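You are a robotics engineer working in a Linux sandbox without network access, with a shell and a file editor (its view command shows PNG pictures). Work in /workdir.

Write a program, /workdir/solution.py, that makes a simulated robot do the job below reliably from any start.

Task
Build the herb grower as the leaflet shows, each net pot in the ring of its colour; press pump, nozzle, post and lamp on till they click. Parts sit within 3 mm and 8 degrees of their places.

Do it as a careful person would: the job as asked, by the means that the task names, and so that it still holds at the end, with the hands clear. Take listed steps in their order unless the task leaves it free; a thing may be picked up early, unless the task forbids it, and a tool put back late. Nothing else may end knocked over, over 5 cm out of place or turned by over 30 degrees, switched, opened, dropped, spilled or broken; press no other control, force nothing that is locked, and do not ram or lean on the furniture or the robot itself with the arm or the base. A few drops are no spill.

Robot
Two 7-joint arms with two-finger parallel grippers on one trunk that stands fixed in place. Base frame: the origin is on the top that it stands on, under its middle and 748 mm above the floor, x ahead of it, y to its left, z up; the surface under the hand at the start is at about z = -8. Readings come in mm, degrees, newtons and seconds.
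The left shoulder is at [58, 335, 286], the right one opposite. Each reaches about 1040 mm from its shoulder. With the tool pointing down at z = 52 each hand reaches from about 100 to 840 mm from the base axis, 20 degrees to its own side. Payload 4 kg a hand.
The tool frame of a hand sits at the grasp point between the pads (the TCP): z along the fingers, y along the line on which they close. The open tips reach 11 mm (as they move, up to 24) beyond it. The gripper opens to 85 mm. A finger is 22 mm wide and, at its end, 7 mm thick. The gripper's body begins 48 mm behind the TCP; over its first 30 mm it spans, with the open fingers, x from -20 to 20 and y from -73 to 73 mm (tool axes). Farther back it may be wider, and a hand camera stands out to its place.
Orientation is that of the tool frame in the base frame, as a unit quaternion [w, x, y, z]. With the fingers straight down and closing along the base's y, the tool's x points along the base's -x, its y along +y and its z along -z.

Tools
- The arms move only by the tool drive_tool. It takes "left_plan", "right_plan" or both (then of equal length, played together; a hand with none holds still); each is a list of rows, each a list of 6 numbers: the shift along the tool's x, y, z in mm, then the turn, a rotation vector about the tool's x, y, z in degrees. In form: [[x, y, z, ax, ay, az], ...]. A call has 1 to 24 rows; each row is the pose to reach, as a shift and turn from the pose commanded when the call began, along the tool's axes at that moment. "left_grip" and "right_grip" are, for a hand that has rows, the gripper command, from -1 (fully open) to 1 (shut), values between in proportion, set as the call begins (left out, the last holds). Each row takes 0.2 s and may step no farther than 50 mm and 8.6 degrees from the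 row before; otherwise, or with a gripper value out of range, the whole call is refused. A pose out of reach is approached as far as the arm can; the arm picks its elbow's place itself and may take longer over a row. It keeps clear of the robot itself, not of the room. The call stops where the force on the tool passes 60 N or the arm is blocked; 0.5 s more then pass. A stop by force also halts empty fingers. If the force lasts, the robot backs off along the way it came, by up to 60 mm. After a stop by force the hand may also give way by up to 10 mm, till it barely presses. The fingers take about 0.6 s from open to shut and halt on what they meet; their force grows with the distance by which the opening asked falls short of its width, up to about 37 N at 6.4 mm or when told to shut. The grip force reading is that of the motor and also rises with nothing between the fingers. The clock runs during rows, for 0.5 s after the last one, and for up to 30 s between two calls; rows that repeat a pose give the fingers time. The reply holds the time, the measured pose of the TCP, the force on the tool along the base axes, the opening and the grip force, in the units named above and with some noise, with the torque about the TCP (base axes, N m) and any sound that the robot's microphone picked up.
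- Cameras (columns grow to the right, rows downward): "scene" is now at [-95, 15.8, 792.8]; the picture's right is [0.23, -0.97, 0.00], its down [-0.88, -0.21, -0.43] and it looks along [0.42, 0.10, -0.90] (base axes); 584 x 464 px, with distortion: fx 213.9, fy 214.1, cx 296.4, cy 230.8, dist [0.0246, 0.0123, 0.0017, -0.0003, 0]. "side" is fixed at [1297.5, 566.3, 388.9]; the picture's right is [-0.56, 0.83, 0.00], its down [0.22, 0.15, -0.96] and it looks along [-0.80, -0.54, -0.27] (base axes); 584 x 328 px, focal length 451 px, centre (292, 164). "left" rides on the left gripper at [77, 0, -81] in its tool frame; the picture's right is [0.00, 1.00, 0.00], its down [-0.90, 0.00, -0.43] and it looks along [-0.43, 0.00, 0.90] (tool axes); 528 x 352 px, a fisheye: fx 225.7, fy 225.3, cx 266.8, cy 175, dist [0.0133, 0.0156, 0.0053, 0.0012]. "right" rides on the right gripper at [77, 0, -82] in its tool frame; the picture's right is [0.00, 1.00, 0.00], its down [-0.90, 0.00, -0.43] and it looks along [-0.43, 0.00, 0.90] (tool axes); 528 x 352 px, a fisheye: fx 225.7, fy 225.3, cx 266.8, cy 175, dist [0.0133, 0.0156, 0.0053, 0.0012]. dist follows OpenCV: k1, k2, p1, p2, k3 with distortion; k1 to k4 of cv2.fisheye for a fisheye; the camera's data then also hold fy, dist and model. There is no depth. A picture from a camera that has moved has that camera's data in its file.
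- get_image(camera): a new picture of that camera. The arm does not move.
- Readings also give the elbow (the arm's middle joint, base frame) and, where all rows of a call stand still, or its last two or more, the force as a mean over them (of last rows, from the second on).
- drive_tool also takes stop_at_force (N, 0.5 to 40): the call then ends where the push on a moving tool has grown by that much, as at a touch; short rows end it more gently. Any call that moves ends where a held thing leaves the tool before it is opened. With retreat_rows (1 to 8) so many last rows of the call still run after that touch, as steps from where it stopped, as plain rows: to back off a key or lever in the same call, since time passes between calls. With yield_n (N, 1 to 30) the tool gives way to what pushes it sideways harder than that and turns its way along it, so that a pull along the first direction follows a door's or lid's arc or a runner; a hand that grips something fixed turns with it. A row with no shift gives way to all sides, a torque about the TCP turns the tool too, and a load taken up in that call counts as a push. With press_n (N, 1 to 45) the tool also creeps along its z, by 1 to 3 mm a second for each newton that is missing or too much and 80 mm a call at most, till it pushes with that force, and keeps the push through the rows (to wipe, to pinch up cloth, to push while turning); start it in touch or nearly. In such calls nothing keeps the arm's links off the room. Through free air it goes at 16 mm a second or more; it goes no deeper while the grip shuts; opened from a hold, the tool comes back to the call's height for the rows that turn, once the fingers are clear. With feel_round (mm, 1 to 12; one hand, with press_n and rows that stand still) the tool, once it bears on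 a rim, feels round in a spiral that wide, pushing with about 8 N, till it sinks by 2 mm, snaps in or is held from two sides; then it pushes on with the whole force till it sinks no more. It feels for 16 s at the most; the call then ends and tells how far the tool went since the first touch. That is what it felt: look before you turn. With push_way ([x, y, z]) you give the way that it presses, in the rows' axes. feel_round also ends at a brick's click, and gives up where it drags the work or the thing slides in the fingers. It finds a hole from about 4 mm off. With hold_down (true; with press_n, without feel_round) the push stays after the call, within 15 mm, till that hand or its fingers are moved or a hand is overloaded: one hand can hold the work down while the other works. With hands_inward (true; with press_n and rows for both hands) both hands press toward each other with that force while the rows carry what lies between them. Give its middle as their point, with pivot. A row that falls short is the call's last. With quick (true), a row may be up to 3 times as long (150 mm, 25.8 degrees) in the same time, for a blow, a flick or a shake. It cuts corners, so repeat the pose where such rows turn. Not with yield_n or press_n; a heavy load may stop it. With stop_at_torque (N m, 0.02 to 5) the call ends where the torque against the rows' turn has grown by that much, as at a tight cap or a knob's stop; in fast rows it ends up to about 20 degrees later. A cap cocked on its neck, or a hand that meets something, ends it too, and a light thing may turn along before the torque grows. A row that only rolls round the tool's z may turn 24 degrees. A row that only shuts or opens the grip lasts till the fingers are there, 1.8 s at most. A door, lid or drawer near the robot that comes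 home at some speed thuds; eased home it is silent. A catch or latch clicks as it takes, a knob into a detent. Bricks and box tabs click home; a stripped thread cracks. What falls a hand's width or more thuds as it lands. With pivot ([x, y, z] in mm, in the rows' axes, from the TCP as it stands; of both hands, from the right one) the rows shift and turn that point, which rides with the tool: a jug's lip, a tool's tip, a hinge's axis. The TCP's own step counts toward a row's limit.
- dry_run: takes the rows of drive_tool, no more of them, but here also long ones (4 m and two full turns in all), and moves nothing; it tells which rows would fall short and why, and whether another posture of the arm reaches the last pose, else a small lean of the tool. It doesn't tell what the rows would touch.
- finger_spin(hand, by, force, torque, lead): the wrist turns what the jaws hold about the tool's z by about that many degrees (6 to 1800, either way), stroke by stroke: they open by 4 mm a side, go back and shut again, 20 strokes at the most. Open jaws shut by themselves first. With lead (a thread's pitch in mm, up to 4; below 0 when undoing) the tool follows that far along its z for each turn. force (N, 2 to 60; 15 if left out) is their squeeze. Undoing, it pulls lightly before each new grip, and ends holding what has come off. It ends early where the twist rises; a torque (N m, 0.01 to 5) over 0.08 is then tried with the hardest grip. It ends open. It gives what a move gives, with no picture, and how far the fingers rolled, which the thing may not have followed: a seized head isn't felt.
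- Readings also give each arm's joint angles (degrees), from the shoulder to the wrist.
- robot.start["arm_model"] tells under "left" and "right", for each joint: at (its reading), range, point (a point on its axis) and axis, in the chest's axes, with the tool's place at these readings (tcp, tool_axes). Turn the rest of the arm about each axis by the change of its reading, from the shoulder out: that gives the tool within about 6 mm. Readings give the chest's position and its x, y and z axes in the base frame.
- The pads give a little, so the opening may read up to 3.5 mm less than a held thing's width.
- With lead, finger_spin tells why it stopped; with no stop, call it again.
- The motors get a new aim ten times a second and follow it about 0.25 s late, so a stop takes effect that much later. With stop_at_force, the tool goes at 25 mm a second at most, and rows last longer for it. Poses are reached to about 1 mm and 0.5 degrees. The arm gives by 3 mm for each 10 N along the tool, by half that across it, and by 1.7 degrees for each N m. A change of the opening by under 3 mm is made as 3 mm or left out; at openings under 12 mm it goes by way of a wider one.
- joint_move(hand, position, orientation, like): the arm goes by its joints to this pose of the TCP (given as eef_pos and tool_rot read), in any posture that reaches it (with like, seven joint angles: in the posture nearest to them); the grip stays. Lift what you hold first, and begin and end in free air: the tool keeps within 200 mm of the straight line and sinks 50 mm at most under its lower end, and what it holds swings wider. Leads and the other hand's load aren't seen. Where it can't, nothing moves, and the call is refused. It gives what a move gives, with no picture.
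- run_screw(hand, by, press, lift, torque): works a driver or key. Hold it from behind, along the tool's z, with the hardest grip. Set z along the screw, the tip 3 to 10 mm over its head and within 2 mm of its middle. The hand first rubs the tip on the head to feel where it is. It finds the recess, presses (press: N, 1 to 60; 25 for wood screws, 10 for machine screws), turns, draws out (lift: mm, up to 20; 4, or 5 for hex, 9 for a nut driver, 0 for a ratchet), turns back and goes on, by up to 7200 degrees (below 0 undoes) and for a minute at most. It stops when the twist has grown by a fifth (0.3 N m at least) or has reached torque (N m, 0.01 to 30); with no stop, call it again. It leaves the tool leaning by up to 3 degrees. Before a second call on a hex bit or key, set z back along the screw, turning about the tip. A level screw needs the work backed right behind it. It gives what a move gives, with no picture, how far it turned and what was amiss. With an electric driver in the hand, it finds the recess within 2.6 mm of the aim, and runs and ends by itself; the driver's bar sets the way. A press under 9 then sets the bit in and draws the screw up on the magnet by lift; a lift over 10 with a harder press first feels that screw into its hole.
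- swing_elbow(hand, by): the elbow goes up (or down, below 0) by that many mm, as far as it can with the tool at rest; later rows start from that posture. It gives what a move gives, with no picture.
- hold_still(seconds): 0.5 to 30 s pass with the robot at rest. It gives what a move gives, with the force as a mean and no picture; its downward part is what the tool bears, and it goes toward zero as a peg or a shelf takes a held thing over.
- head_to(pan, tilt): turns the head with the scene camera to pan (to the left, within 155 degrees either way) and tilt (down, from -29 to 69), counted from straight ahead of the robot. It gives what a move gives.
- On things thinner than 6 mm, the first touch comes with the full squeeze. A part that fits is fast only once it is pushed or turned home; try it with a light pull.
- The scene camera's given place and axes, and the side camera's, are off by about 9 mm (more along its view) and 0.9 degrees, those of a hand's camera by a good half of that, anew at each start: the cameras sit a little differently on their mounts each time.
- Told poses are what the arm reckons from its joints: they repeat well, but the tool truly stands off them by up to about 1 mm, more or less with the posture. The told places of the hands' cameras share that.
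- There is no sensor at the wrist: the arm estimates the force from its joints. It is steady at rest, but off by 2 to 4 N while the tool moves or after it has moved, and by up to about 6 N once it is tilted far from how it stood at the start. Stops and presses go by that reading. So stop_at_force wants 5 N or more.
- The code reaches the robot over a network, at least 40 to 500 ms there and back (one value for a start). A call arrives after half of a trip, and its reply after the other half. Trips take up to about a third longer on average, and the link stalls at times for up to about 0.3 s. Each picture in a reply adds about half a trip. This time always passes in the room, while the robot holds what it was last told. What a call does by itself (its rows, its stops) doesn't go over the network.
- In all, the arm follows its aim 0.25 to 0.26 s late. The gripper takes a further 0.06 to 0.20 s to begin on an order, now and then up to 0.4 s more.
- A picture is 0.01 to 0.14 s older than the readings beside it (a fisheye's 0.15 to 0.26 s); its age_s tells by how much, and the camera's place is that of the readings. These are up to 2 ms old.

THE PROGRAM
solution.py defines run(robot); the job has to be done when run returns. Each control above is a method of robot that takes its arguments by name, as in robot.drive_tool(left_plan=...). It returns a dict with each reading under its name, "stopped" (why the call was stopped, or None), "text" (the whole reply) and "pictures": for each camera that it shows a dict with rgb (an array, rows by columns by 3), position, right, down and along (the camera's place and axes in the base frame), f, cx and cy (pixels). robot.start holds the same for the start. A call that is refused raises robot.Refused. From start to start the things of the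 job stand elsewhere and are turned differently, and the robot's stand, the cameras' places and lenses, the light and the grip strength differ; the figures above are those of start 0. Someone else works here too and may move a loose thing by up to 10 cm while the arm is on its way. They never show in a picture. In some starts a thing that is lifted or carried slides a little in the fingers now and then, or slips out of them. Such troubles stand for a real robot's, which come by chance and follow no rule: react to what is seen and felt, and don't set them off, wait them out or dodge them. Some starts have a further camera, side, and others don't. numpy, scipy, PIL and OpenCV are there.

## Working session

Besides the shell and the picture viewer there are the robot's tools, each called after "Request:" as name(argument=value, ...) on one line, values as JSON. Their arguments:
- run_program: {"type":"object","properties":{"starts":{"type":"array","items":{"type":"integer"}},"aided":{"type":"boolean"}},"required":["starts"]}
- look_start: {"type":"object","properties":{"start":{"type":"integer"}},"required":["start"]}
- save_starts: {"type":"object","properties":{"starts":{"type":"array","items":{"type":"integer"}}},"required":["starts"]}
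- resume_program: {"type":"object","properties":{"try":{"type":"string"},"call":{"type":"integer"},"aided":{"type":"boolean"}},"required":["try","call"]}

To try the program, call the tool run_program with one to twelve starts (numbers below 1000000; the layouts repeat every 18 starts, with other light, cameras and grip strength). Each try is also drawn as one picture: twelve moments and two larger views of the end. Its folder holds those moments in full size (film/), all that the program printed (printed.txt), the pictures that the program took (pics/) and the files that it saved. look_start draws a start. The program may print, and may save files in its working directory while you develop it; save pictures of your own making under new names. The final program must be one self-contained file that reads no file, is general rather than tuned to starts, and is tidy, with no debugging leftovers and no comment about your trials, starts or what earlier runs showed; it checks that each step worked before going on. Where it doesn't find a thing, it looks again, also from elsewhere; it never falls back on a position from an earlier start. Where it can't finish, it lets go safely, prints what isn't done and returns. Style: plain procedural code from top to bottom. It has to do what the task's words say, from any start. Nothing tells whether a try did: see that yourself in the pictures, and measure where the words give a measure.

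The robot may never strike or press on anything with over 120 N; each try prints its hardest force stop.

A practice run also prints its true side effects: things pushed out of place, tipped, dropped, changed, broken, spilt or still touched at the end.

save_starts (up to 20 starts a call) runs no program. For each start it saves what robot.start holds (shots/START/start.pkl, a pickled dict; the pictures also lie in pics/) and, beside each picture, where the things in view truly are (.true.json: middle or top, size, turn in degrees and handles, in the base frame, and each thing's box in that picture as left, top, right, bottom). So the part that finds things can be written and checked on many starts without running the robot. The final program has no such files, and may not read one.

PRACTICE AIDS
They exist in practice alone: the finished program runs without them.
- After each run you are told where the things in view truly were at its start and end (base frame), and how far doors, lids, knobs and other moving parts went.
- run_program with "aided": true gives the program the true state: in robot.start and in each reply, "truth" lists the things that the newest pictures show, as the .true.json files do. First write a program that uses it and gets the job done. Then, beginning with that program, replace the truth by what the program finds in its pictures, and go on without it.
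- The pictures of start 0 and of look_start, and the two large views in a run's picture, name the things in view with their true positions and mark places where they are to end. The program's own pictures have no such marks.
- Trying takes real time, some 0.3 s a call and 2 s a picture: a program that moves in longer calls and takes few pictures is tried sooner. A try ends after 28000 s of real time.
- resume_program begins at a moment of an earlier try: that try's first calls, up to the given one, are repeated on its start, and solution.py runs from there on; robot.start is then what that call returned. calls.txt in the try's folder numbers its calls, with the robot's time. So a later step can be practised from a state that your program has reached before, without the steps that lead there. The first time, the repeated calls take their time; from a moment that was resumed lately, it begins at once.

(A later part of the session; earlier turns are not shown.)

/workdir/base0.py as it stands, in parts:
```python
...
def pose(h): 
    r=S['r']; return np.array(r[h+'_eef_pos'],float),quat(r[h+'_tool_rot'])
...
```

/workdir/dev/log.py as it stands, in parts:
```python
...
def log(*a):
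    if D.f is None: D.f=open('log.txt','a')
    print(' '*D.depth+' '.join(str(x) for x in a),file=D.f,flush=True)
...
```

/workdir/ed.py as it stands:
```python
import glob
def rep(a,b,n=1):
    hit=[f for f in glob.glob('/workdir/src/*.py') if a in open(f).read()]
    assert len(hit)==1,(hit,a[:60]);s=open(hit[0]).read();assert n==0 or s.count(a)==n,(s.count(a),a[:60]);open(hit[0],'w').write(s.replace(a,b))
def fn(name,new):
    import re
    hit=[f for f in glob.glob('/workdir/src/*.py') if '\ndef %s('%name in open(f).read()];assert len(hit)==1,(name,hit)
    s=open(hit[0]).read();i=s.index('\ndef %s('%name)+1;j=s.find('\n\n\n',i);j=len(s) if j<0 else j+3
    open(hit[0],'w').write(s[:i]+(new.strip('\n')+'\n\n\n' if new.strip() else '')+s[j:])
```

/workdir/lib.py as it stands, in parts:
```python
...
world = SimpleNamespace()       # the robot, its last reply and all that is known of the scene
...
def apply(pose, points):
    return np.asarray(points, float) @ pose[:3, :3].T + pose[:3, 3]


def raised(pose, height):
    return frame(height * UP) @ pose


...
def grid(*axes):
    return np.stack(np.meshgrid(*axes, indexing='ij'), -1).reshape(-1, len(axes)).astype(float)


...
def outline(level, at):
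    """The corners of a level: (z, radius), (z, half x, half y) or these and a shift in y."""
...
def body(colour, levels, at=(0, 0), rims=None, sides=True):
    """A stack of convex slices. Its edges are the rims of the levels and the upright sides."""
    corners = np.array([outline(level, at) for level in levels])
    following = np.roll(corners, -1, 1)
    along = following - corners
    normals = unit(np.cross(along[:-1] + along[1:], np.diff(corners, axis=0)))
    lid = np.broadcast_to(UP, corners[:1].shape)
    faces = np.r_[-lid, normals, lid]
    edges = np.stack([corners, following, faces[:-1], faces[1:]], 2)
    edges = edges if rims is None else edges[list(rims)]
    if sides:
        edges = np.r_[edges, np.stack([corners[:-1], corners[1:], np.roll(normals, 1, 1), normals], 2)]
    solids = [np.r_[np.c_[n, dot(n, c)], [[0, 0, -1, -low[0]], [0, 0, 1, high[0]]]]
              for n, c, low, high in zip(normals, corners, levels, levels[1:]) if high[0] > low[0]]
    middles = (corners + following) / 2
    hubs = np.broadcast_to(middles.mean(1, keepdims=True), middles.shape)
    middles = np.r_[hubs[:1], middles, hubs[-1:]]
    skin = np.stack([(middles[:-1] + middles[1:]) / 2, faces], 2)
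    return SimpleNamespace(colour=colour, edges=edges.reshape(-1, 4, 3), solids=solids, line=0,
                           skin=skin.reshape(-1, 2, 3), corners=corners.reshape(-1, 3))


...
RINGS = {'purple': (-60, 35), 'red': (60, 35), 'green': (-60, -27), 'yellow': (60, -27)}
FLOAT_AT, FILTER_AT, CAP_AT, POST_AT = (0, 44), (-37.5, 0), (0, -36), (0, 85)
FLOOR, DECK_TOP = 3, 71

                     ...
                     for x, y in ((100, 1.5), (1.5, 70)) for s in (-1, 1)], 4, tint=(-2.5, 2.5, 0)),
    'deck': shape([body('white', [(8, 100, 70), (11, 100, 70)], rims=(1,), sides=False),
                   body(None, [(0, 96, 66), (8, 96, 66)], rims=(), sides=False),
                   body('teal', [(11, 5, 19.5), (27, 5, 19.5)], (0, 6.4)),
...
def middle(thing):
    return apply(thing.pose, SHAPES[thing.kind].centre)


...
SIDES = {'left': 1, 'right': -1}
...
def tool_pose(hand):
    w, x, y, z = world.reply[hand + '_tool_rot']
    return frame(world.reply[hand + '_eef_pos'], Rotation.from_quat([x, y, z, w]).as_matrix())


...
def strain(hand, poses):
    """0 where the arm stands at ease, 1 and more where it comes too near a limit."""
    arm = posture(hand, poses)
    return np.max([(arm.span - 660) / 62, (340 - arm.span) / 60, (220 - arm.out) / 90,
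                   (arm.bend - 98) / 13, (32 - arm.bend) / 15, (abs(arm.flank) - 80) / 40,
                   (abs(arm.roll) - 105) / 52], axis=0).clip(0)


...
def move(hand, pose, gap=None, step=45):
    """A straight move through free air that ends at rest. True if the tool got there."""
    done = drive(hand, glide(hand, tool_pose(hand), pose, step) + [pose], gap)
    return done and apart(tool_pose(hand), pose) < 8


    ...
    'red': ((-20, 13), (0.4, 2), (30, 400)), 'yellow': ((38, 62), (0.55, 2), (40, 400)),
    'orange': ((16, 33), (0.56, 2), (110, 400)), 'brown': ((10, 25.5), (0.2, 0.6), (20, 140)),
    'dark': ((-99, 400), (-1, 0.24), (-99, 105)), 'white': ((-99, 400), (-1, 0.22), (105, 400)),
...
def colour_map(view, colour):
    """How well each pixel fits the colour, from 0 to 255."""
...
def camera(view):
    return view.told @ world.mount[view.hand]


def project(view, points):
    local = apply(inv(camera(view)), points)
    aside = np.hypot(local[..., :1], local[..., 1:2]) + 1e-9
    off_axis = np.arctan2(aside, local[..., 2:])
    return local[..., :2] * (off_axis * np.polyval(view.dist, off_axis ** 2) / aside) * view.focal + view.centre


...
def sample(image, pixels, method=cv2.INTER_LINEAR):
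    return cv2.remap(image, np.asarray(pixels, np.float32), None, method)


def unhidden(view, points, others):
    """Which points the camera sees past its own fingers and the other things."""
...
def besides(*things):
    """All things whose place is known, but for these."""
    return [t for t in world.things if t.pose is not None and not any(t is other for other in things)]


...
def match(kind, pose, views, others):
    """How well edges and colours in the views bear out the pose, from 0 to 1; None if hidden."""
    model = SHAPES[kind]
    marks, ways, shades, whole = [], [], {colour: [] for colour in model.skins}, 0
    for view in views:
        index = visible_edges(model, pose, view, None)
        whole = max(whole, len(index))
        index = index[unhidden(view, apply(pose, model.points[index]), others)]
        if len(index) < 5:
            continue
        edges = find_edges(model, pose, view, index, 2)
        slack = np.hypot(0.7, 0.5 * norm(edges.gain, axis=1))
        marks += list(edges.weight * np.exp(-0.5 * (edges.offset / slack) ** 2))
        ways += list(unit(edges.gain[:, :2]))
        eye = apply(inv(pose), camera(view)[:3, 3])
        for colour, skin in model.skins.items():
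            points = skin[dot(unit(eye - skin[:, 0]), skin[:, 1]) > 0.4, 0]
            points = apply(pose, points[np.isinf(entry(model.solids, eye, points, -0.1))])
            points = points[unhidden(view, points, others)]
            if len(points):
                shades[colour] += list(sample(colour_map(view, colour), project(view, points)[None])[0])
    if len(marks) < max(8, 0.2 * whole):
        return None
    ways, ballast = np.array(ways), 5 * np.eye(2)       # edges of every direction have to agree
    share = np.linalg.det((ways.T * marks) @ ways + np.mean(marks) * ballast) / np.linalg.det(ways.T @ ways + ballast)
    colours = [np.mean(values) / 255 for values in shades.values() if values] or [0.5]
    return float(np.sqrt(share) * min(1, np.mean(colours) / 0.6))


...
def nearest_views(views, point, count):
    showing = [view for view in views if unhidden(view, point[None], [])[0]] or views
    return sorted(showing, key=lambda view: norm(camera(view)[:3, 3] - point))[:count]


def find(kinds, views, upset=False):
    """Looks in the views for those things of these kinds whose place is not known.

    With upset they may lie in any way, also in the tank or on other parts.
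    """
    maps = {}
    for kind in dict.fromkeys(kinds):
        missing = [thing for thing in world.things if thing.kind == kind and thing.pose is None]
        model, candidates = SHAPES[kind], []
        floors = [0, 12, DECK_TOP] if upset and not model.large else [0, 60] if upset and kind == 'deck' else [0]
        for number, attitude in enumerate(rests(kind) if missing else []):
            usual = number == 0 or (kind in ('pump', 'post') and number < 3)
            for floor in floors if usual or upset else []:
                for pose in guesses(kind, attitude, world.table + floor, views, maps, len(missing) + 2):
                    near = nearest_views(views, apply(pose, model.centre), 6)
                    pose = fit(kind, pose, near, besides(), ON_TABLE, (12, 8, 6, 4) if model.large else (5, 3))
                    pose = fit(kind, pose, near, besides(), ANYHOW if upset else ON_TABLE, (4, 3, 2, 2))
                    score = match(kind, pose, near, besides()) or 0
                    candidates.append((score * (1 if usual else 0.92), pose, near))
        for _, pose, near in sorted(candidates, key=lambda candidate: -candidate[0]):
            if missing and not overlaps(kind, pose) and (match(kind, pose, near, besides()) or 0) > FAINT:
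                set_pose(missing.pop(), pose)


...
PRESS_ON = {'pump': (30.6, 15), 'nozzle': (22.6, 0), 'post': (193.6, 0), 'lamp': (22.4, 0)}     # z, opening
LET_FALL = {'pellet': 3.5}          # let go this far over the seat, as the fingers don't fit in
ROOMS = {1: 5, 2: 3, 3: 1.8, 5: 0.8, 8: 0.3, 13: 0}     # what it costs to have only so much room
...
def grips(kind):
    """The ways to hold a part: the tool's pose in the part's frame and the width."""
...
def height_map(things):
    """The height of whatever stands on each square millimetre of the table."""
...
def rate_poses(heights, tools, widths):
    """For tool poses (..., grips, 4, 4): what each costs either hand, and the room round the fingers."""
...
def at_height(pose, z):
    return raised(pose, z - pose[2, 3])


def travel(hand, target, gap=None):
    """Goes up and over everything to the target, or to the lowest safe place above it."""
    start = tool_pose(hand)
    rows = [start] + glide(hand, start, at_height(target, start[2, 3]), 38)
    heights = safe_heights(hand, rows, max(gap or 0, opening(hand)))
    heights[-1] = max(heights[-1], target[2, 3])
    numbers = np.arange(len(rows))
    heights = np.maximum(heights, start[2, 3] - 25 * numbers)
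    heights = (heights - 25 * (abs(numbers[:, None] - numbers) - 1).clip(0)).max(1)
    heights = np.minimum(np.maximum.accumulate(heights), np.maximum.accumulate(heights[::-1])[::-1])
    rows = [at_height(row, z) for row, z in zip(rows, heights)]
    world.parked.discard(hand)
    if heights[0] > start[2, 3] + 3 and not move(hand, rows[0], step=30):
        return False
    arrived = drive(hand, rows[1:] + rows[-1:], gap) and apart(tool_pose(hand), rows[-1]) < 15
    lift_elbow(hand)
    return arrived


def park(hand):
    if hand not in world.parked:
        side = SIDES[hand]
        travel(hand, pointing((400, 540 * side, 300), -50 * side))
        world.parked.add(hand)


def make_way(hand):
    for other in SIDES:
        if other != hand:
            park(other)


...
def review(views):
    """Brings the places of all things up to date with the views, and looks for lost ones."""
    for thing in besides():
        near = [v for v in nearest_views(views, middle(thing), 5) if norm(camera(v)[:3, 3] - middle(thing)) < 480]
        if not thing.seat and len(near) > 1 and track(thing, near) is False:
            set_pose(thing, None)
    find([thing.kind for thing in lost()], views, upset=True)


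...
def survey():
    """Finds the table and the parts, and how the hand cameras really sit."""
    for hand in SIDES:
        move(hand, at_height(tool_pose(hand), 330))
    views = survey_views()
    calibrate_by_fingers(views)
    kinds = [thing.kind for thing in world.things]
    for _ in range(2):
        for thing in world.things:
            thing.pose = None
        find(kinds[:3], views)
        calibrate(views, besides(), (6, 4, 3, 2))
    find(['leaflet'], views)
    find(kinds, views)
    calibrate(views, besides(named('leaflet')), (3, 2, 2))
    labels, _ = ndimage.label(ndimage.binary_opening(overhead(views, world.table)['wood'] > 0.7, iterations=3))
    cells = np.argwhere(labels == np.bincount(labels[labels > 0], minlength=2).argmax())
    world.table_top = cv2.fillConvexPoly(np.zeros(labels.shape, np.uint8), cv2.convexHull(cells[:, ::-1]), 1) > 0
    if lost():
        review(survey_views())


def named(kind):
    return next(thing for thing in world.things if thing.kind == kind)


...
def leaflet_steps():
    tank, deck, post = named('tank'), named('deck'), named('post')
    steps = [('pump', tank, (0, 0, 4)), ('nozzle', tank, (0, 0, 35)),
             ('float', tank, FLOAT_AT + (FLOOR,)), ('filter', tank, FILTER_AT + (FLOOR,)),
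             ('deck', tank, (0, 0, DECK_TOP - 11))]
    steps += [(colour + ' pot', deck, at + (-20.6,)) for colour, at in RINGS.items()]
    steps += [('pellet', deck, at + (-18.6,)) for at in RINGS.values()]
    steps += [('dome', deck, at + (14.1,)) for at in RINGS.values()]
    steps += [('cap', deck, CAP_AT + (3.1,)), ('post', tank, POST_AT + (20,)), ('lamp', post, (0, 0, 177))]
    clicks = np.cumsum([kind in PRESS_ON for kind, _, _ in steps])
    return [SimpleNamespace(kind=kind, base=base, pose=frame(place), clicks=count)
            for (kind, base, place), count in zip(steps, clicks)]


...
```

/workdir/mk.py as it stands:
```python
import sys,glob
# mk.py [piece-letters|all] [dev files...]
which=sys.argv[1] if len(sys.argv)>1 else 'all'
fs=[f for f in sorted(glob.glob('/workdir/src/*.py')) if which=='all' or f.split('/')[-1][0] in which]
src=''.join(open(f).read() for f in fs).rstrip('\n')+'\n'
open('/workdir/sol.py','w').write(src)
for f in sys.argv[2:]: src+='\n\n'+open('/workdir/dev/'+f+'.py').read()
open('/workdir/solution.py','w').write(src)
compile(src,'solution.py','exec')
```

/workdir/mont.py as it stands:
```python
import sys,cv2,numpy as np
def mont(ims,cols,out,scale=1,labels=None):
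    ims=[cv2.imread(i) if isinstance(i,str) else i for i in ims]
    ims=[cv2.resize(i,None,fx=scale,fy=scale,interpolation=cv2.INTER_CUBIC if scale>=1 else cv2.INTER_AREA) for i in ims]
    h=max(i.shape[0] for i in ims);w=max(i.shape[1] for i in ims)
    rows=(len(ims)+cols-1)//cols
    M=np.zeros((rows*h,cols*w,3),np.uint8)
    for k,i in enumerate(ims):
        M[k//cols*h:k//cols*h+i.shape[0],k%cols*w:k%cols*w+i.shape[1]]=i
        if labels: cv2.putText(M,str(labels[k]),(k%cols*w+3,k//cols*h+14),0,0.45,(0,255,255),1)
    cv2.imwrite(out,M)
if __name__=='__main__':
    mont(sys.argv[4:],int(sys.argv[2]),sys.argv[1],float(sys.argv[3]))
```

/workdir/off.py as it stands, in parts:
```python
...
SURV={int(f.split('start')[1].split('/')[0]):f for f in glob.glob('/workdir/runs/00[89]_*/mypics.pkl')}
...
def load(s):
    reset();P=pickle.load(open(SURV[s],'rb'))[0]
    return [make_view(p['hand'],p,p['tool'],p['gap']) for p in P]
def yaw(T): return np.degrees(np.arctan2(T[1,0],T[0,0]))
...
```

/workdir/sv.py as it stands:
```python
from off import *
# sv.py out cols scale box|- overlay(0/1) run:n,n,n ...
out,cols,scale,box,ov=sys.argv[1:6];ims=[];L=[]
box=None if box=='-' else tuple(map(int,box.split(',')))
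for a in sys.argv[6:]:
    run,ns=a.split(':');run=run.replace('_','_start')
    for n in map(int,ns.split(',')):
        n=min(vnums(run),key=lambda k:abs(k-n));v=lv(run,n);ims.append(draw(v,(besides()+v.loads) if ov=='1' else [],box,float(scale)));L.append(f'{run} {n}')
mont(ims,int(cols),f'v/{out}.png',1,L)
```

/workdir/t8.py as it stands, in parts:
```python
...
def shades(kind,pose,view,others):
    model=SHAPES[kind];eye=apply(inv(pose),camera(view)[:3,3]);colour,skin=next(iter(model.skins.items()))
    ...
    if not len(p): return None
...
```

```bash
cd /workdir && python - <<'EOF'
from ed import *
rep("""    middles = (corners + following) / 2
    hubs = np.broadcast_to(middles.mean(1, keepdims=True), middles.shape)
    middles = np.r_[hubs[:1], middles, hubs[-1:]]
    skin = np.stack([(middles[:-1] + middles[1:]) / 2, faces], 2)
""","""    hubs = np.broadcast_to(corners.mean(1, keepdims=True), corners.shape)
    skin = []
    for across, up in [(0.5, 0.5)] if len(levels[0]) == 2 else grid((0.15, 0.5, 0.85), (0.25, 0.75)):
        rings = np.r_[hubs[:1], corners + across * along, hubs[-1:]]
        skin.append(np.stack([rings[:-1] + up * np.diff(rings, axis=0), faces], 2))
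""")
rep("skin=skin.reshape(-1, 2, 3)","skin=np.reshape(skin, (-1, 2, 3))")
rep("FLOOR, DECK_TOP = 3, 71","FLOOR, DECK_SEAT, DECK_TOP = 4, 61, 72")
rep("[(8, 100, 70), (11, 100, 70)]","[(7, 100, 70), (11, 100, 70)]")
rep("[(0, 96, 66), (8, 96, 66)]","[(0, 96, 66), (7, 96, 66)]")
rep("[0, 60] if upset","[0, DECK_SEAT] if upset")
rep("('pump', tank, (0, 0, 4)), ('nozzle', tank, (0, 0, 35))","('pump', tank, (0, 0, FLOOR)), ('nozzle', tank, (0, 0, FLOOR + 31.3))")
rep("(0, 0, DECK_TOP - 11)","(0, 0, DECK_SEAT)")
rep("(-20.6,)","(-20.3,)");rep("(-18.6,)","(-16.3,)");rep("(14.1,)","(14.7,)")
rep("""                shades[colour] += list(sample(colour_map(view, colour), project(view, points)[None])[0])
""","""                own, wood = [sample(colour_map(view, c), project(view, points)[None])[0] / 255 for c in (colour, 'wood')]
                shades[colour] += list(np.maximum(own, 0.35 * (1 - wood)))
""")
rep("{colour: [] for colour in model.skins}, 0","{colour: [0.55] * 3 for colour in model.skins}, 0")
rep("""    colours = [np.mean(values) / 255 for values in shades.values() if values] or [0.5]
    return float(np.sqrt(share) * min(1, np.mean(colours) / 0.6))""","""    return float(np.sqrt(share) * min(1, np.mean([np.mean(values) for values in shades.values()]) / 0.6))""")
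rep("'orange': ((16, 33), (0.56, 2), (110, 400))","'orange': ((16, 33), (0.55, 2), (110, 999))")
rep('''    """Goes up and over everything to the target, or to the lowest safe place above it."""
    start = tool_pose(hand)''','''    """Goes up and over everything to the target, or to the lowest safe place above it."""
    for other in set(SIDES) - world.parked - {hand}:
        park(other)
    start = tool_pose(hand)''')
fn('make_way','')
rep("        make_way(hand)\n","");rep("    make_way(hand)\n","",0)
rep("""        move(hand, at_height(tool_pose(hand), 330))
""","""        move(hand, at_height(tool_pose(hand), 330))
    world.parked = {'right'}
""")
rep("""    for thing in besides():
        near = [v for v in nearest_views(views, middle(thing), 5) if norm(camera(v)[:3, 3] - middle(thing)) < 480]
        if not thing.seat and len(near) > 1""","""    for thing in [thing for thing in besides() if not thing.seat]:
        near = [v for v in nearest_views(views, middle(thing), 5) if norm(camera(v)[:3, 3] - middle(thing)) < 480]
        if len(near) > 1""")
rep("LET_FALL = {'pellet': 3.5}","LET_FALL = {'pellet': 1.5}")
EOF
echo 012_start4 012_start16 > dev/resume.txt; python mk.py all log
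```

```text
(no output)
```

Request:
resume_program(try="012_start4", call=352)

```text
start 4: the program ran to its end; ended at 1005 s after 340 calls; force stops 0; side effects: herb grower lamp is still touched; picture: runs/013_start4/film.png
truly, at the start (base frame, mm): herb grower tank middle [479.0, -15.0, 34.0], turned 87.0 degrees; filter block middle [689.0, 232.0, 16.0], turned -162.0 degrees; level float middle [538.0, 212.0, 40.0], turned 177.0 degrees; planting deck middle [428.0, 326.0, 13.0], turned 80.0 degrees; green net pot middle [692.0, 374.0, 22.0], turned -11.0 degrees; peat pellet middle [644.0, -173.0, 25.0], turned -40.0 degrees; seedling dome middle [628.0, 198.0, 15.0], turned 87.0 degrees; yellow net pot middle [678.0, 312.0, 22.0], turned -3.0 degrees; peat pellet middle [578.0, 210.0, 25.0], turned 177.0 degrees; seedling dome middle [564.0, 121.0, 15.0], turned 177.0 degrees; purple net pot middle [550.0, -189.0, 22.0], turned -3.0 degrees; peat pellet middle [651.0, -95.0, 25.0], turned -84.0 degrees; seedling dome middle [489.0, -196.0, 15.0], turned 87.0 degrees; red net pot middle [640.0, 137.0, 22.0], turned -7.0 degrees; peat pellet middle [599.0, -191.0, 25.0], turned 87.0 degrees; seedling dome middle [504.0, 124.0, 15.0], turned 177.0 degrees
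truly, at the end (base frame, mm): herb grower tank middle [483.0, -22.0, 34.0], turned 88.0 degrees; filter block middle [495.0, -60.0, 20.0], turned 89.0 degrees; level float middle [452.0, -22.0, 44.0], turned 47.0 degrees; planting deck middle [497.0, -23.0, 74.0], turned 88.0 degrees; green net pot middle [523.0, -84.0, 63.0], turned -84.0 degrees; peat pellet middle [523.0, -84.0, 70.0], turned 99.0 degrees; seedling dome middle [464.0, 38.0, 91.0], turned -158.0 degrees; yellow net pot middle [526.0, 36.0, 63.0], turned 161.0 degrees; peat pellet middle [460.0, -83.0, 70.0], turned 68.0 degrees; seedling dome middle [523.0, -84.0, 91.0], turned 143.0 degrees; purple net pot middle [460.0, -83.0, 63.0], turned 113.0 degrees; peat pellet middle [526.0, 36.0, 70.0], turned -22.0 degrees; seedling dome middle [460.0, -83.0, 91.0], turned 55.0 degrees; red net pot middle [464.0, 38.0, 63.0], turned 89.0 degrees; peat pellet middle [463.0, 38.0, 70.0], turned 169.0 degrees; seedling dome middle [525.0, 36.0, 91.0], turned 133.0 degrees
Not done: lamp
```

```bash
cd /workdir; python lg.py 013_4 'cap' 20 0 -b | cut -c1-140; python lg.py 013_4 'post' 75 0 | grep -v view | cut -c1-140
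```

```text
===== cap call 352 table -0.6
<plan_move cap PLAN cap left cost 0.8 seat True gaps 34/52/44 from [643.8 69.0 32.2 |0 0 y-15.2] to [527.9 -17.8 97.6 |0 0 y7.1]
 view 354 left
<take True
 view 360 left
 <load left 0.84 [527.8 -18.6 113.7 |-0.1 -1.0 y36.6] in tool d [-0.3 0.9 -0.6] rot [0.1 0.9 0. ]
 view 363 left
 <load left 0.82 [527.6 -17.3 80.3 |0 0 y37.0] in tool d [ 0.2 -0.3 0. ] rot [-0.1 -0. -0. ]
<put True
view 369 left
<sits_right (0.64, [-0.8 2.0 0.5 |10.3 3.3 y8.0])
(11 lines)
===== post call 369 table -0.6
<plan_move post PLAN post left cost 7.9 seat False gaps 26/44/44 from [545.0 172.2 31.0 |1.1 30.0 y-2.1] to [442.8 237.7 146.9 |-52.0 30.0 y
 #370 l n8 [545.2 171.9 106.7 |1.2 29.8 y-2.4] F [ 0. -1.2 0.1] gap 85.3/0
 <track post True 0.78 [397.8 179.3 9.4 |4.3 89.9 y87.3] d[1.6 0 0.1 |0 -0.6 y0]
 <track tank True 0.70 [489.8 -17.5 -1.1 |0 0 y87.0] d[0.5 1.2 0 |0 0 y0.3]
 #372 l n3 [545.6 171.8 102.1 |1.1 30.2 y-2.5] F [ 1. -0.6 0.2] gap 44.4/0
 #373 l n2 [545.8 173.3 102.0 |1.1 30.2 y-2.5] F [ 0.5 -0.4 0.2] gap 44.4/0
 #374 l n17 [545.8 173.7 30.8 |1.1 30.2 y-2.5] F [-0.2 -0.5 0.3] gap 44.4/0
 #375 l n1 [546.3 173.7 31.0 |1.4 30.1 y-3.0] F [-0.5 0.9 -0.1] gap 26.0/38
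 #376 l n6 [545.9 172.8 119.0 |1.4 30.1 y-3.0] F [ 0.3 0.2 -2.6] gap 26.0/38
<take True
 #377 l n23 [443.8 236.1 237.3 |-51.3 29.8 y-120.1] F [-0.8 1.2 -1.7] gap 26.0/38
 #378 651.8s swing l n0 [443.8 236.0 237.5 |-51.8 29.6 y-120.1] F [-1. 1.8 -1.5] gap 26.0/38
 <load left 0.69 [432.1 217.7 88.5 |0 0.3 y-29.6] in tool d [-0.2 -0.6 0.2] rot [-0.1 0.4 -0.4]
 #380 l n3 [443.1 237.8 237.1 |-51.4 29.9 y-120.6] F [-1.2 1.4 -1. ] gap 26.0/38
 #381 l n6 [442.9 237.1 161.1 |-51.5 29.4 y-120.4] F [-0.8 0.8 0. ] gap 26.0/38
 <load left 0.51 [432.3 218.9 12.0 |0.1 -0.1 y-29.6] in tool d [ 0.2 -0.2 0.1] rot [ 0.1 -0. 0. ]
 #383 l n3 [442.6 236.9 158.3 |-51.2 29.9 y-121.0] F [-1.3 2.1 0. ] gap 26.0/39
 #384 l n7 [442.9 237.0 147.1 |-51.4 29.9 y-121.0] F [-0.6 2.8 2.7] gap 26.0/38
 #385 l n1 [442.8 237.2 146.6 |-51.4 29.9 y-121.0] F [-0.9 2.1 0.5] gap 44.0/0
 #386 l n6 [443.0 237.3 227.7 |-51.3 29.7 y-120.9] F [-0.9 2.3 -0.8] gap 44.0/0
<put True
<plan_move post PLAN post left cost 0 seat True gaps 20/38/38 from [432.0 219.0 174.7 |0 0 y-30.0] to [405.0 -13.2 194.1 |0 0 y-93.0]
 #387 l n21 [431.4 219.1 230.3 |-0.2 0.1 y-30.3] F [ 0.1 -0.1 -0.3] gap 85.3/0
 <track post True 0.63 [432.4 219.4 -0.6 |0 0 y-30.1] d[0.2 0.5 0 |0 0 y-0.1]
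 #389 l n3 [432.9 218.8 224.8 |-0.1 0 y-30.1] F [0.1 0.8 0.4] gap 38.4/0
 #390 l n2 [432.4 220.1 225.0 |-0.1 0 y-30.0] F [ 0.3 -0.8 0. ] gap 38.4/0
 #391 l n13 [432.5 220.8 174.3 |-0.1 0 y-30.0] F [0.2 0.7 0.3] gap 38.4/0
 #392 l n1 [432.5 220.8 174.2 |-0.1 0 y-30.0] F [0.3 0.7 0.2] gap 20.0/33
 #393 l n6 [432.6 220.5 263.2 |-0.1 0 y-30.0] F [ 0.2 0.8 -2.4] gap 20.0/33
<take True
 #394 l n10 [406.3 -12.8 261.0 |0 0 y-92.9] F [ 0.7 0.8 -1.3] gap 20.0/33
 <load left 0.83 [405.9 -12.7 85.3 |0.1 0.1 y-92.7] in tool d [-0.4 -1. 0.9] rot [-0.2 -0.1 -0.3]
 <track tank False 0.35 [489.8 -17.5 -1.1 |0 0 y87.0] d[0 0 0 |0 0 y0]
 #396 l n4 [406.5 -12.5 290.9 |0 0 y-92.8] F [ 1.4 1. -3. ] gap 20.0/33
 >search tank
  #397 l n17 [401.1 539.3 301.5 |0.3 0.1 y-50.2] F [-0.1 -1.3 -0.6] gap 20.0/33
  #398 r n17 [450.1 22.7 209.1 |-0.4 -0.2 y124.8] F [-2.3 -1.6 -0.3] gap 85.3/0
  #400 r n13 [512.4 13.5 209.0 |0.3 0.2 y40.1] F [-2.7 -1.3 1.3] gap 85.3/0
  #402 r n13 [509.1 -50.4 209.5 |0.1 -0.1 y-45.2] F [-1.2 -1.1 0.8] gap 85.3/0
  <track tank True 0.46 [493.1 -18.7 -1.1 |0 0 y87.0] d[-1.0 -3.4 0 |0 0 y-0.1]
 <search cpu2.6
<put False cpu3.0
<plan_move post PLAN post left cost 0.1 seat True gaps 20/25/38 from hand to [408.3 -13.8 194.6 |-0.1 -0.1 y-93.3]
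 #404 r n16 [399.4 -540.6 300.7 |0.2 -0.2 y50.1] F [-1.5 -0.4 -0.3] gap 85.3/0
 #405 l n17 [408.5 -13.6 265.2 |-0.5 -0.1 y-93.0] F [-0.3 1.4 -1.2] gap 20.0/33
 <load left 0.82 [408.2 -15.1 88.8 |-0.3 0 y-92.8] in tool d [0.1 0.3 0.7] rot [-0.1 -0. 0. ]
 <track tank True 0.38 [493.6 -15.9 -1.1 |0 0 y86.2] d[2.8 -0.3 0 |0 0 y-0.8]
 #407 l n3 [409.0 -9.4 265.0 |-0.2 -0.1 y-94.2] F [0.3 0. 0.1] gap 20.0/33
 #408 l n3 [409.1 -9.6 245.7 |0 -0.5 y-94.2] F [-0.3 0. -0.4] gap 20.0/33
 <load left 0.83 [409.9 -9.9 69.3 |0 -0.3 y-94.0] in tool d [ 0. 0. -0.] rot [ 0. 0.1 -0. ]
 <track tank True 0.46 [493.5 -15.4 -1.1 |0 0 y86.3] d[0.4 0.1 0 |0 0 y0.1]
 #410 l n3 [409.0 -10.1 240.9 |0.3 0.2 y-93.7] F [ 0.4 0.3 -0.6] gap 20.0/32
 #411 l n21 [409.2 -10.1 205.5 |0.3 0.2 y-93.7] F [0.2 0. 2. ] gap 20.0/33 STOP row 18 touch
 >press left 196.28 22
  #412 l n2 [409.3 -10.1 205.4 |0.3 0.2 y-93.7] F [-0.4 0.6 6.7] gap 20.0/33
  #413 l n2 [409.5 -10.3 205.4 |0.3 0.3 y-93.7] F [-1.3 1.3 12. ] gap 20.0/33
  #414 l n2 [409.5 -10.0 205.3 |0.3 0.2 y-93.7] F [-1.8 0.9 16.4] gap 20.0/33
  #415 l n2 [409.4 -10.1 205.2 |0.2 0.1 y-93.6] F [-1.7 1.5 21.3] gap 20.0/33
  #416 l n2 [409.6 -10.6 205.1 |0.2 0 y-93.6] F [-1.7 1.6 24.3] gap 20.0/34
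  #417 l n3 [408.4 -9.7 205.5 |0 -0.2 y-93.7] F [ 1.2 -0.4 2.2] gap 20.0/33
 >press left 192.28
  #418 l n2 [408.8 -9.7 205.5 |-0.1 -0.1 y-93.8] F [0.4 0.1 7.5] gap 20.0/33
  #419 l n2 [409.1 -9.8 205.3 |0 0 y-93.8] F [-0.2 0.3 12.6] gap 20.0/33
  #420 l n2 [408.9 -10.3 205.2 |0.1 -0.1 y-93.7] F [-0.1 0.9 17.5] gap 20.0/33
(85 lines)
```

```bash
cd /workdir && python lg.py 013_4 'lamp' 48 0 | cut -c1-140
```

```text
===== lamp call 427 table -0.6
<plan_move lamp PLAN lamp left cost 0.8 seat True gaps 24/42/34 from [535.9 322.9 29.4 |0 0 y-2.5] to [411.6 -10.1 226.0 |0 0 y-3.7]
 #428 l n14 [537.1 322.0 98.3 |0 0.2 y-2.9] F [ 0.6 -1.2 -0.2] gap 85.3/0
 #429 735.6s swing l n0 [537.8 322.2 98.1 |0 0.2 y-3.0] F [ 0.7 0.2 -1.1] gap 85.3/0
 view 430 left
 <track lamp True 0.79 [533.7 322.4 -0.6 |0 0 y87.1] d[-0.5 -0.8 0 |0 0 y-0.4]
 #431 l n3 [536.6 322.3 92.5 |-0.2 -0.1 y-2.6] F [ 0.4 -0.5 0. ] gap 42.4/0
 #432 l n15 [536.5 322.4 29.7 |-0.2 -0.1 y-2.6] F [0.5 1. 0.6] gap 42.4/0
 #433 l n1 [536.7 322.0 30.1 |-0.2 -0.1 y-2.6] F [0.4 1.1 0. ] gap 24.8/34
 #434 l n6 [536.1 321.6 117.9 |-0.1 0 y-2.6] F [-1.5 0.5 -3. ] gap 24.8/34
<take True
 #435 l n13 [408.8 -49.9 264.8 |-0.3 0 y-3.4] F [ 0.2 0.9 -1.1] gap 24.8/34
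 view 436 left
 <load left 0.79 [404.2 -49.5 232.6 |-0.1 2.4 y86.8] in tool d [-1.1 -0.3 3.4] rot [-0.1 -2.3 -0.4]
 <track post True 0.56 [402.3 -7.6 19.0 |0 0 y86.3] d[1.9 6.4 0 |0 0 y0.0]
 #437 l n3 [405.4 -8.4 265.1 |-0.2 -2.6 y-3.8] F [ 0.1 -0.3 -1.3] gap 24.8/34
 #438 l n3 [406.3 -8.1 254.4 |-0.3 -2.7 y-3.9] F [-1.1 -0.1 2. ] gap 24.8/34
 view 439 left
 <load left 0.83 [402.5 -8.1 223.1 |0 0.3 y86.4] in tool d [-0.5 0.4 -0.5] rot [ 0. -0.7 -0.1]
 <track post True 0.56 [402.4 -7.4 19.0 |0 0 y86.3] d[0.2 0 0 |0 0 y0.0]
 #440 l n3 [406.4 -8.0 254.4 |-0.4 -3.0 y-3.8] F [-2.3 0.1 12.6] gap 24.8/34
 #441 l n14 [405.9 -7.9 254.4 |-0.4 -2.9 y-3.8] F [-1. 0.9 1.7] gap 24.8/34 STOP row 4 touch
 #442 l n3 [405.5 -7.7 254.6 |-0.7 -3.0 y-4.4] F [ 0.5 -1.3 4.1] gap 24.8/34
 view 443 left
 <load left 0.83 [402.3 -7.6 223.0 |-0.3 0 y85.8] in tool d [ 0.4 -0.1 0.2] rot [-0. 0.1 0.1]
 <track post True 0.56 [402.4 -7.4 19.0 |0 0 y86.4] d[0 0 0 |0 0 y0.0]
 #444 l n3 [405.6 -8.1 254.5 |-0.3 -3.3 y-3.9] F [-3.5 0.6 15.2] gap 24.8/34
 #445 l n14 [405.8 -7.6 254.6 |-0.3 -3.3 y-3.9] F [-0.7 -0.1 0.6] gap 24.8/34 STOP row 4 touch
 #446 l n3 [405.9 -7.4 254.6 |-0.1 -3.1 y-4.0] F [-0.4 -0.6 2.8] gap 24.8/33
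 view 447 left
 <load left 0.83 [402.6 -7.1 223.1 |0.2 -0.1 y86.3] in tool d [-0.1 -0. -0.1] rot [-0. -0. -0.1]
 <track post True 0.56 [402.4 -7.4 19.1 |0 0 y86.4] d[0 0 0 |0 0 y0.0]
 #448 l n3 [406.0 -7.6 254.3 |-0.2 -3.1 y-3.6] F [-5.1 1.5 13.9] gap 24.8/34
 #449 l n2 [406.2 -7.6 254.3 |-0.3 -3.0 y-3.6] F [-6.3 1.4 14.1] gap 24.8/34
 #450 l n14 [407.2 -7.0 254.4 |-0.1 -3.0 y-3.6] F [-0.8 1.1 0.5] gap 24.8/34 STOP row 4 touch
 #451 l n3 [407.1 -7.1 254.4 |-0.3 -2.6 y-3.9] F [-0.2 1.5 3.1] gap 24.8/34
 view 452 left
 <load left 0.84 [403.5 -6.9 223.2 |0 0.4 y86.3] in tool d [-0. 0. -0.2] rot [ 0. -0.1 0. ]
 <track post True 0.56 [402.4 -7.4 19.1 |0 0 y86.4] d[0 0 0 |0 0 y0.0]
 #453 l n3 [406.5 -7.3 254.3 |-0.6 -3.8 y-3.7] F [ 1.4 4.1 13.2] gap 24.8/34
 #454 l n2 [405.7 -6.9 254.3 |-0.7 -4.1 y-3.7] F [ 4.4 2.6 11.8] gap 24.8/34
 #455 l n14 [405.7 -7.2 254.3 |-0.7 -3.9 y-3.7] F [-0.8 0.6 0.9] gap 24.8/34 STOP row 4 touch
 #456 l n3 [406.6 -7.2 254.5 |-0.4 -3.2 y-3.6] F [-1.2 1.7 4.3] gap 24.8/35
 view 457 left
 <load left 0.83 [403.5 -7.4 223.1 |-0.2 -0.2 y86.6] in tool d [0.1 0.3 0.1] rot [-0.1 0. 0.1]
 <track post True 0.56 [402.4 -7.5 19.1 |0 0 y86.4] d[0 0 0 |0 0 y0.0]
 #458 l n3 [406.4 -7.1 254.4 |-0.5 -3.5 y-4.0] F [-0.9 2.1 14. ] gap 24.8/34
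 #459 l n2 [406.3 -6.9 254.4 |-0.6 -3.5 y-4.1] F [ 0.1 0.6 13.8] gap 24.8/34
(397 lines)
```

```bash
cd /workdir && python lg.py 013_4 'post' 12 74 | cut -c1-140; python sv.py a 2 1.4 - 1 013_4:369,409,436,439
```

```text
  #420 l n2 [408.9 -10.3 205.2 |0.1 -0.1 y-93.7] F [-0.1 0.9 17.5] gap 20.0/33
  #421 l n2 [409.3 -10.3 205.1 |-0.1 -0.1 y-93.7] F [-0.6 1.3 22.7] gap 20.0/33
  #422 l n2 [409.3 -10.5 205.1 |-0.1 -0.1 y-93.7] F [-0.8 1.5 27.3] gap 20.0/32
  #423 l n2 [409.1 -9.9 203.7 |-0.3 -0.2 y-93.6] F [-2.9 4.7 31. ] gap 20.0/33 HEARD snap
  #424 l n3 [408.7 -9.5 203.7 |-0.3 -0.2 y-93.6] F [ 2.3 -0.6 3.1] gap 20.0/32
 #425 l n1 [408.6 -9.4 203.6 |-0.3 -0.2 y-93.6] F [ 0.6 0.5 -0.8] gap 37.9/0
 #426 l n4 [407.9 -9.0 247.2 |0.2 0.1 y-93.6] F [-0.2 0.6 -1.9] gap 37.9/0
<put True
view 427 left
 <track tank False 0.36 [493.5 -15.4 -1.1 |0 0 y86.3] d[0 0 0 |0 0 y0.0]
<sits_right (0.52, [-0.6 -0.9 0.8 |-0.3 0.5 y-0.9])
(85 lines)
```

View /workdir/v/a.png

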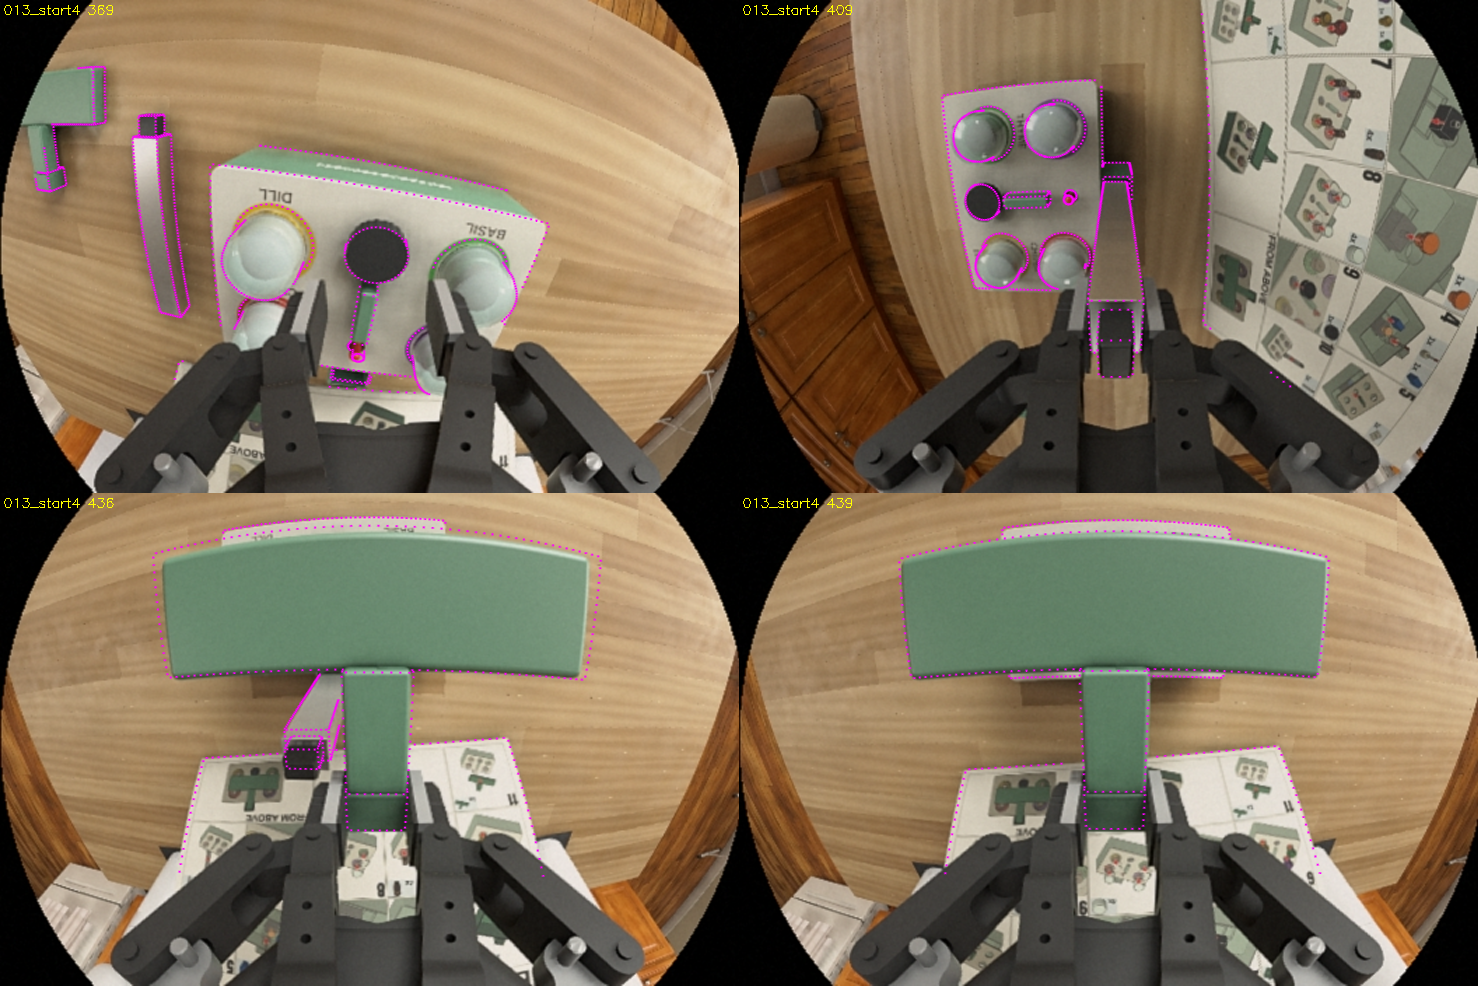

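```bash
cd /workdir && cat > t9.py <<'EOF'
from off import *
for s in sorted(SURV):
    V=load(s);vars(world).update(pickle.load(open(f'data/w{s}.pkl','rb')));d=named('deck');o=[]
    for at in RINGS.values():
        r=[]
        for v in nearest_views(V,middle(d),5):
            ring,plate=[apply(d.pose,outline((11,R),at)) for R in (24.4,19.5)];ok=unhidden(v,ring,besides(d))&unhidden(v,plate,besides(d))
            if ok.any(): r+=list(np.log((sample(v.rgb,project(v,ring[ok])[None])[0]+9)/(sample(v.rgb,project(v,plate[ok])[None])[0]+9)))
        m=np.median(r,0);o.append(cv2.cvtColor(np.float32(np.exp(m))[None,None],cv2.COLOR_RGB2HSV)[0,0,:2]*(1,100))
    print(s,np.round(o).astype(int).tolist(),d.pose[:2,3].round(),round(yaw(d.pose)),'tank',named('tank').pose[:2,3].round(),round(yaw(named('tank').pose)),'leaf',named('leaflet').pose[:2,3].round(),round(yaw(named('leaflet').pose)))
    if s==8:
        ways=grips('deck');H=height_map(besides(d));T=np.array([w.pose for w in ways])
        for nm,P in (('take',d.pose),('put',raised(named('tank').pose,61))):
            c,r=rate_poses(H,P@T,[w.width for w in ways]);print(nm,c,r,[strain(h,P@T) for h in SIDES])
EOF
python t9.py
```

```text
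1 [[280, 10], [8, 22], [107, 11], [44, 22]] [606. 480.] -121 tank [453.  58.] 45 leaf [314. 122.] 51
2 [[297, 6], [10, 12], [102, 8], [44, 11]] [300. 219.] -159 tank [ 553. -131.] 96 leaf [ 380. -163.] 97
3 [[273, 11], [6, 21], [112, 9], [44, 20]] [373. 449.] -96 tank [471.  29.] 84 leaf [285.  12.] 79
4 [[280, 15], [8, 27], [107, 16], [45, 27]] [427. 326.] 80 tank [492. -15.] 87 leaf [303. -11.] 91
5 [[274, 8], [4, 18], [110, 8], [44, 20]] [355. 231.] 106 tank [ 528. -137.] 96 leaf [ 318. -149.] 110
6 [[271, 14], [7, 24], [114, 14], [45, 25]] [348. 355.] 96 tank [475. -34.] 88 leaf [300. -20.] 80
7 [[281, 12], [8, 24], [104, 12], [44, 20]] [274. 388.] -91 tank [476.  39.] 100 leaf [288.  15.] 99
8 [[278, 14], [7, 24], [107, 12], [43, 19]] [227. 375.] -96 tank [510.  29.] 103 leaf [293.  -9.] 101
take [[inf inf inf inf inf inf inf inf inf inf]
 [inf inf inf inf inf inf inf inf inf inf]] [0. 0. 0. 0. 0. 0. 0. 0. 0. 0.] [array([1.32, 3.79, 1.91, 3.25, 2.59, 2.59, 3.25, 1.91, 3.79, 1.35]), array([1.32, 0.98, 1.19, 1.01, 1.08, 1.08, 1.01, 1.19, 0.98, 1.32])]
put [[0.54 0.38 0.67 0.2  0.86 0.   1.5  0.2  1.96 0.38]
 [2.14 0.85 2.5  0.2  2.73 0.    inf 0.2   inf 0.38]] [13. 13. 13. 13. 13. 13. 13. 13. 13. 13.] [array([0.11, 0.  , 0.35, 0.  , 0.53, 0.  , 0.66, 0.  , 0.73, 0.  ]), array([0.68, 0.01, 0.85, 0.  , 0.95, 0.  , 1.01, 0.  , 1.04, 0.  ])]
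10 [[275, 12], [10, 22], [113, 14], [46, 23]] [334. 381.] 90 tank [481.  34.] 106 leaf [287. -26.] 96
11 [[269, 14], [6, 26], [117, 12], [45, 25]] [308. 350.] -4 tank [445.  17.] 99 leaf [259.  -7.] 94
12 [[281, 8], [13, 12], [105, 8], [43, 11]] [252. 188.] -85 tank [ 474. -141.] 105 leaf [ 348. -183.] 100
13 [[277, 18], [7, 31], [111, 18], [45, 31]] [367. 293.] 13 tank [414. -78.] 76 leaf [248. -67.] 80
14 [[277, 16], [7, 25], [110, 14], [45, 22]] [565. 494.] 121 tank [498.  94.] 55 leaf [355. 202.] 56
15 [[282, 9], [8, 20], [108, 11], [43, 20]] [328. 315.] 50 tank [ 522. -103.] 80 leaf [317. -70.] 77
16 [[277, 18], [7, 29], [109, 17], [45, 29]] [424. 360.] 80 tank [464. -20.] 74 leaf [283.  -2.] 90
17 [[277, 17], [10, 21], [109, 18], [45, 22]] [269. 329.] -179 tank [474. -95.] 78 leaf [268. -61.] 77
```

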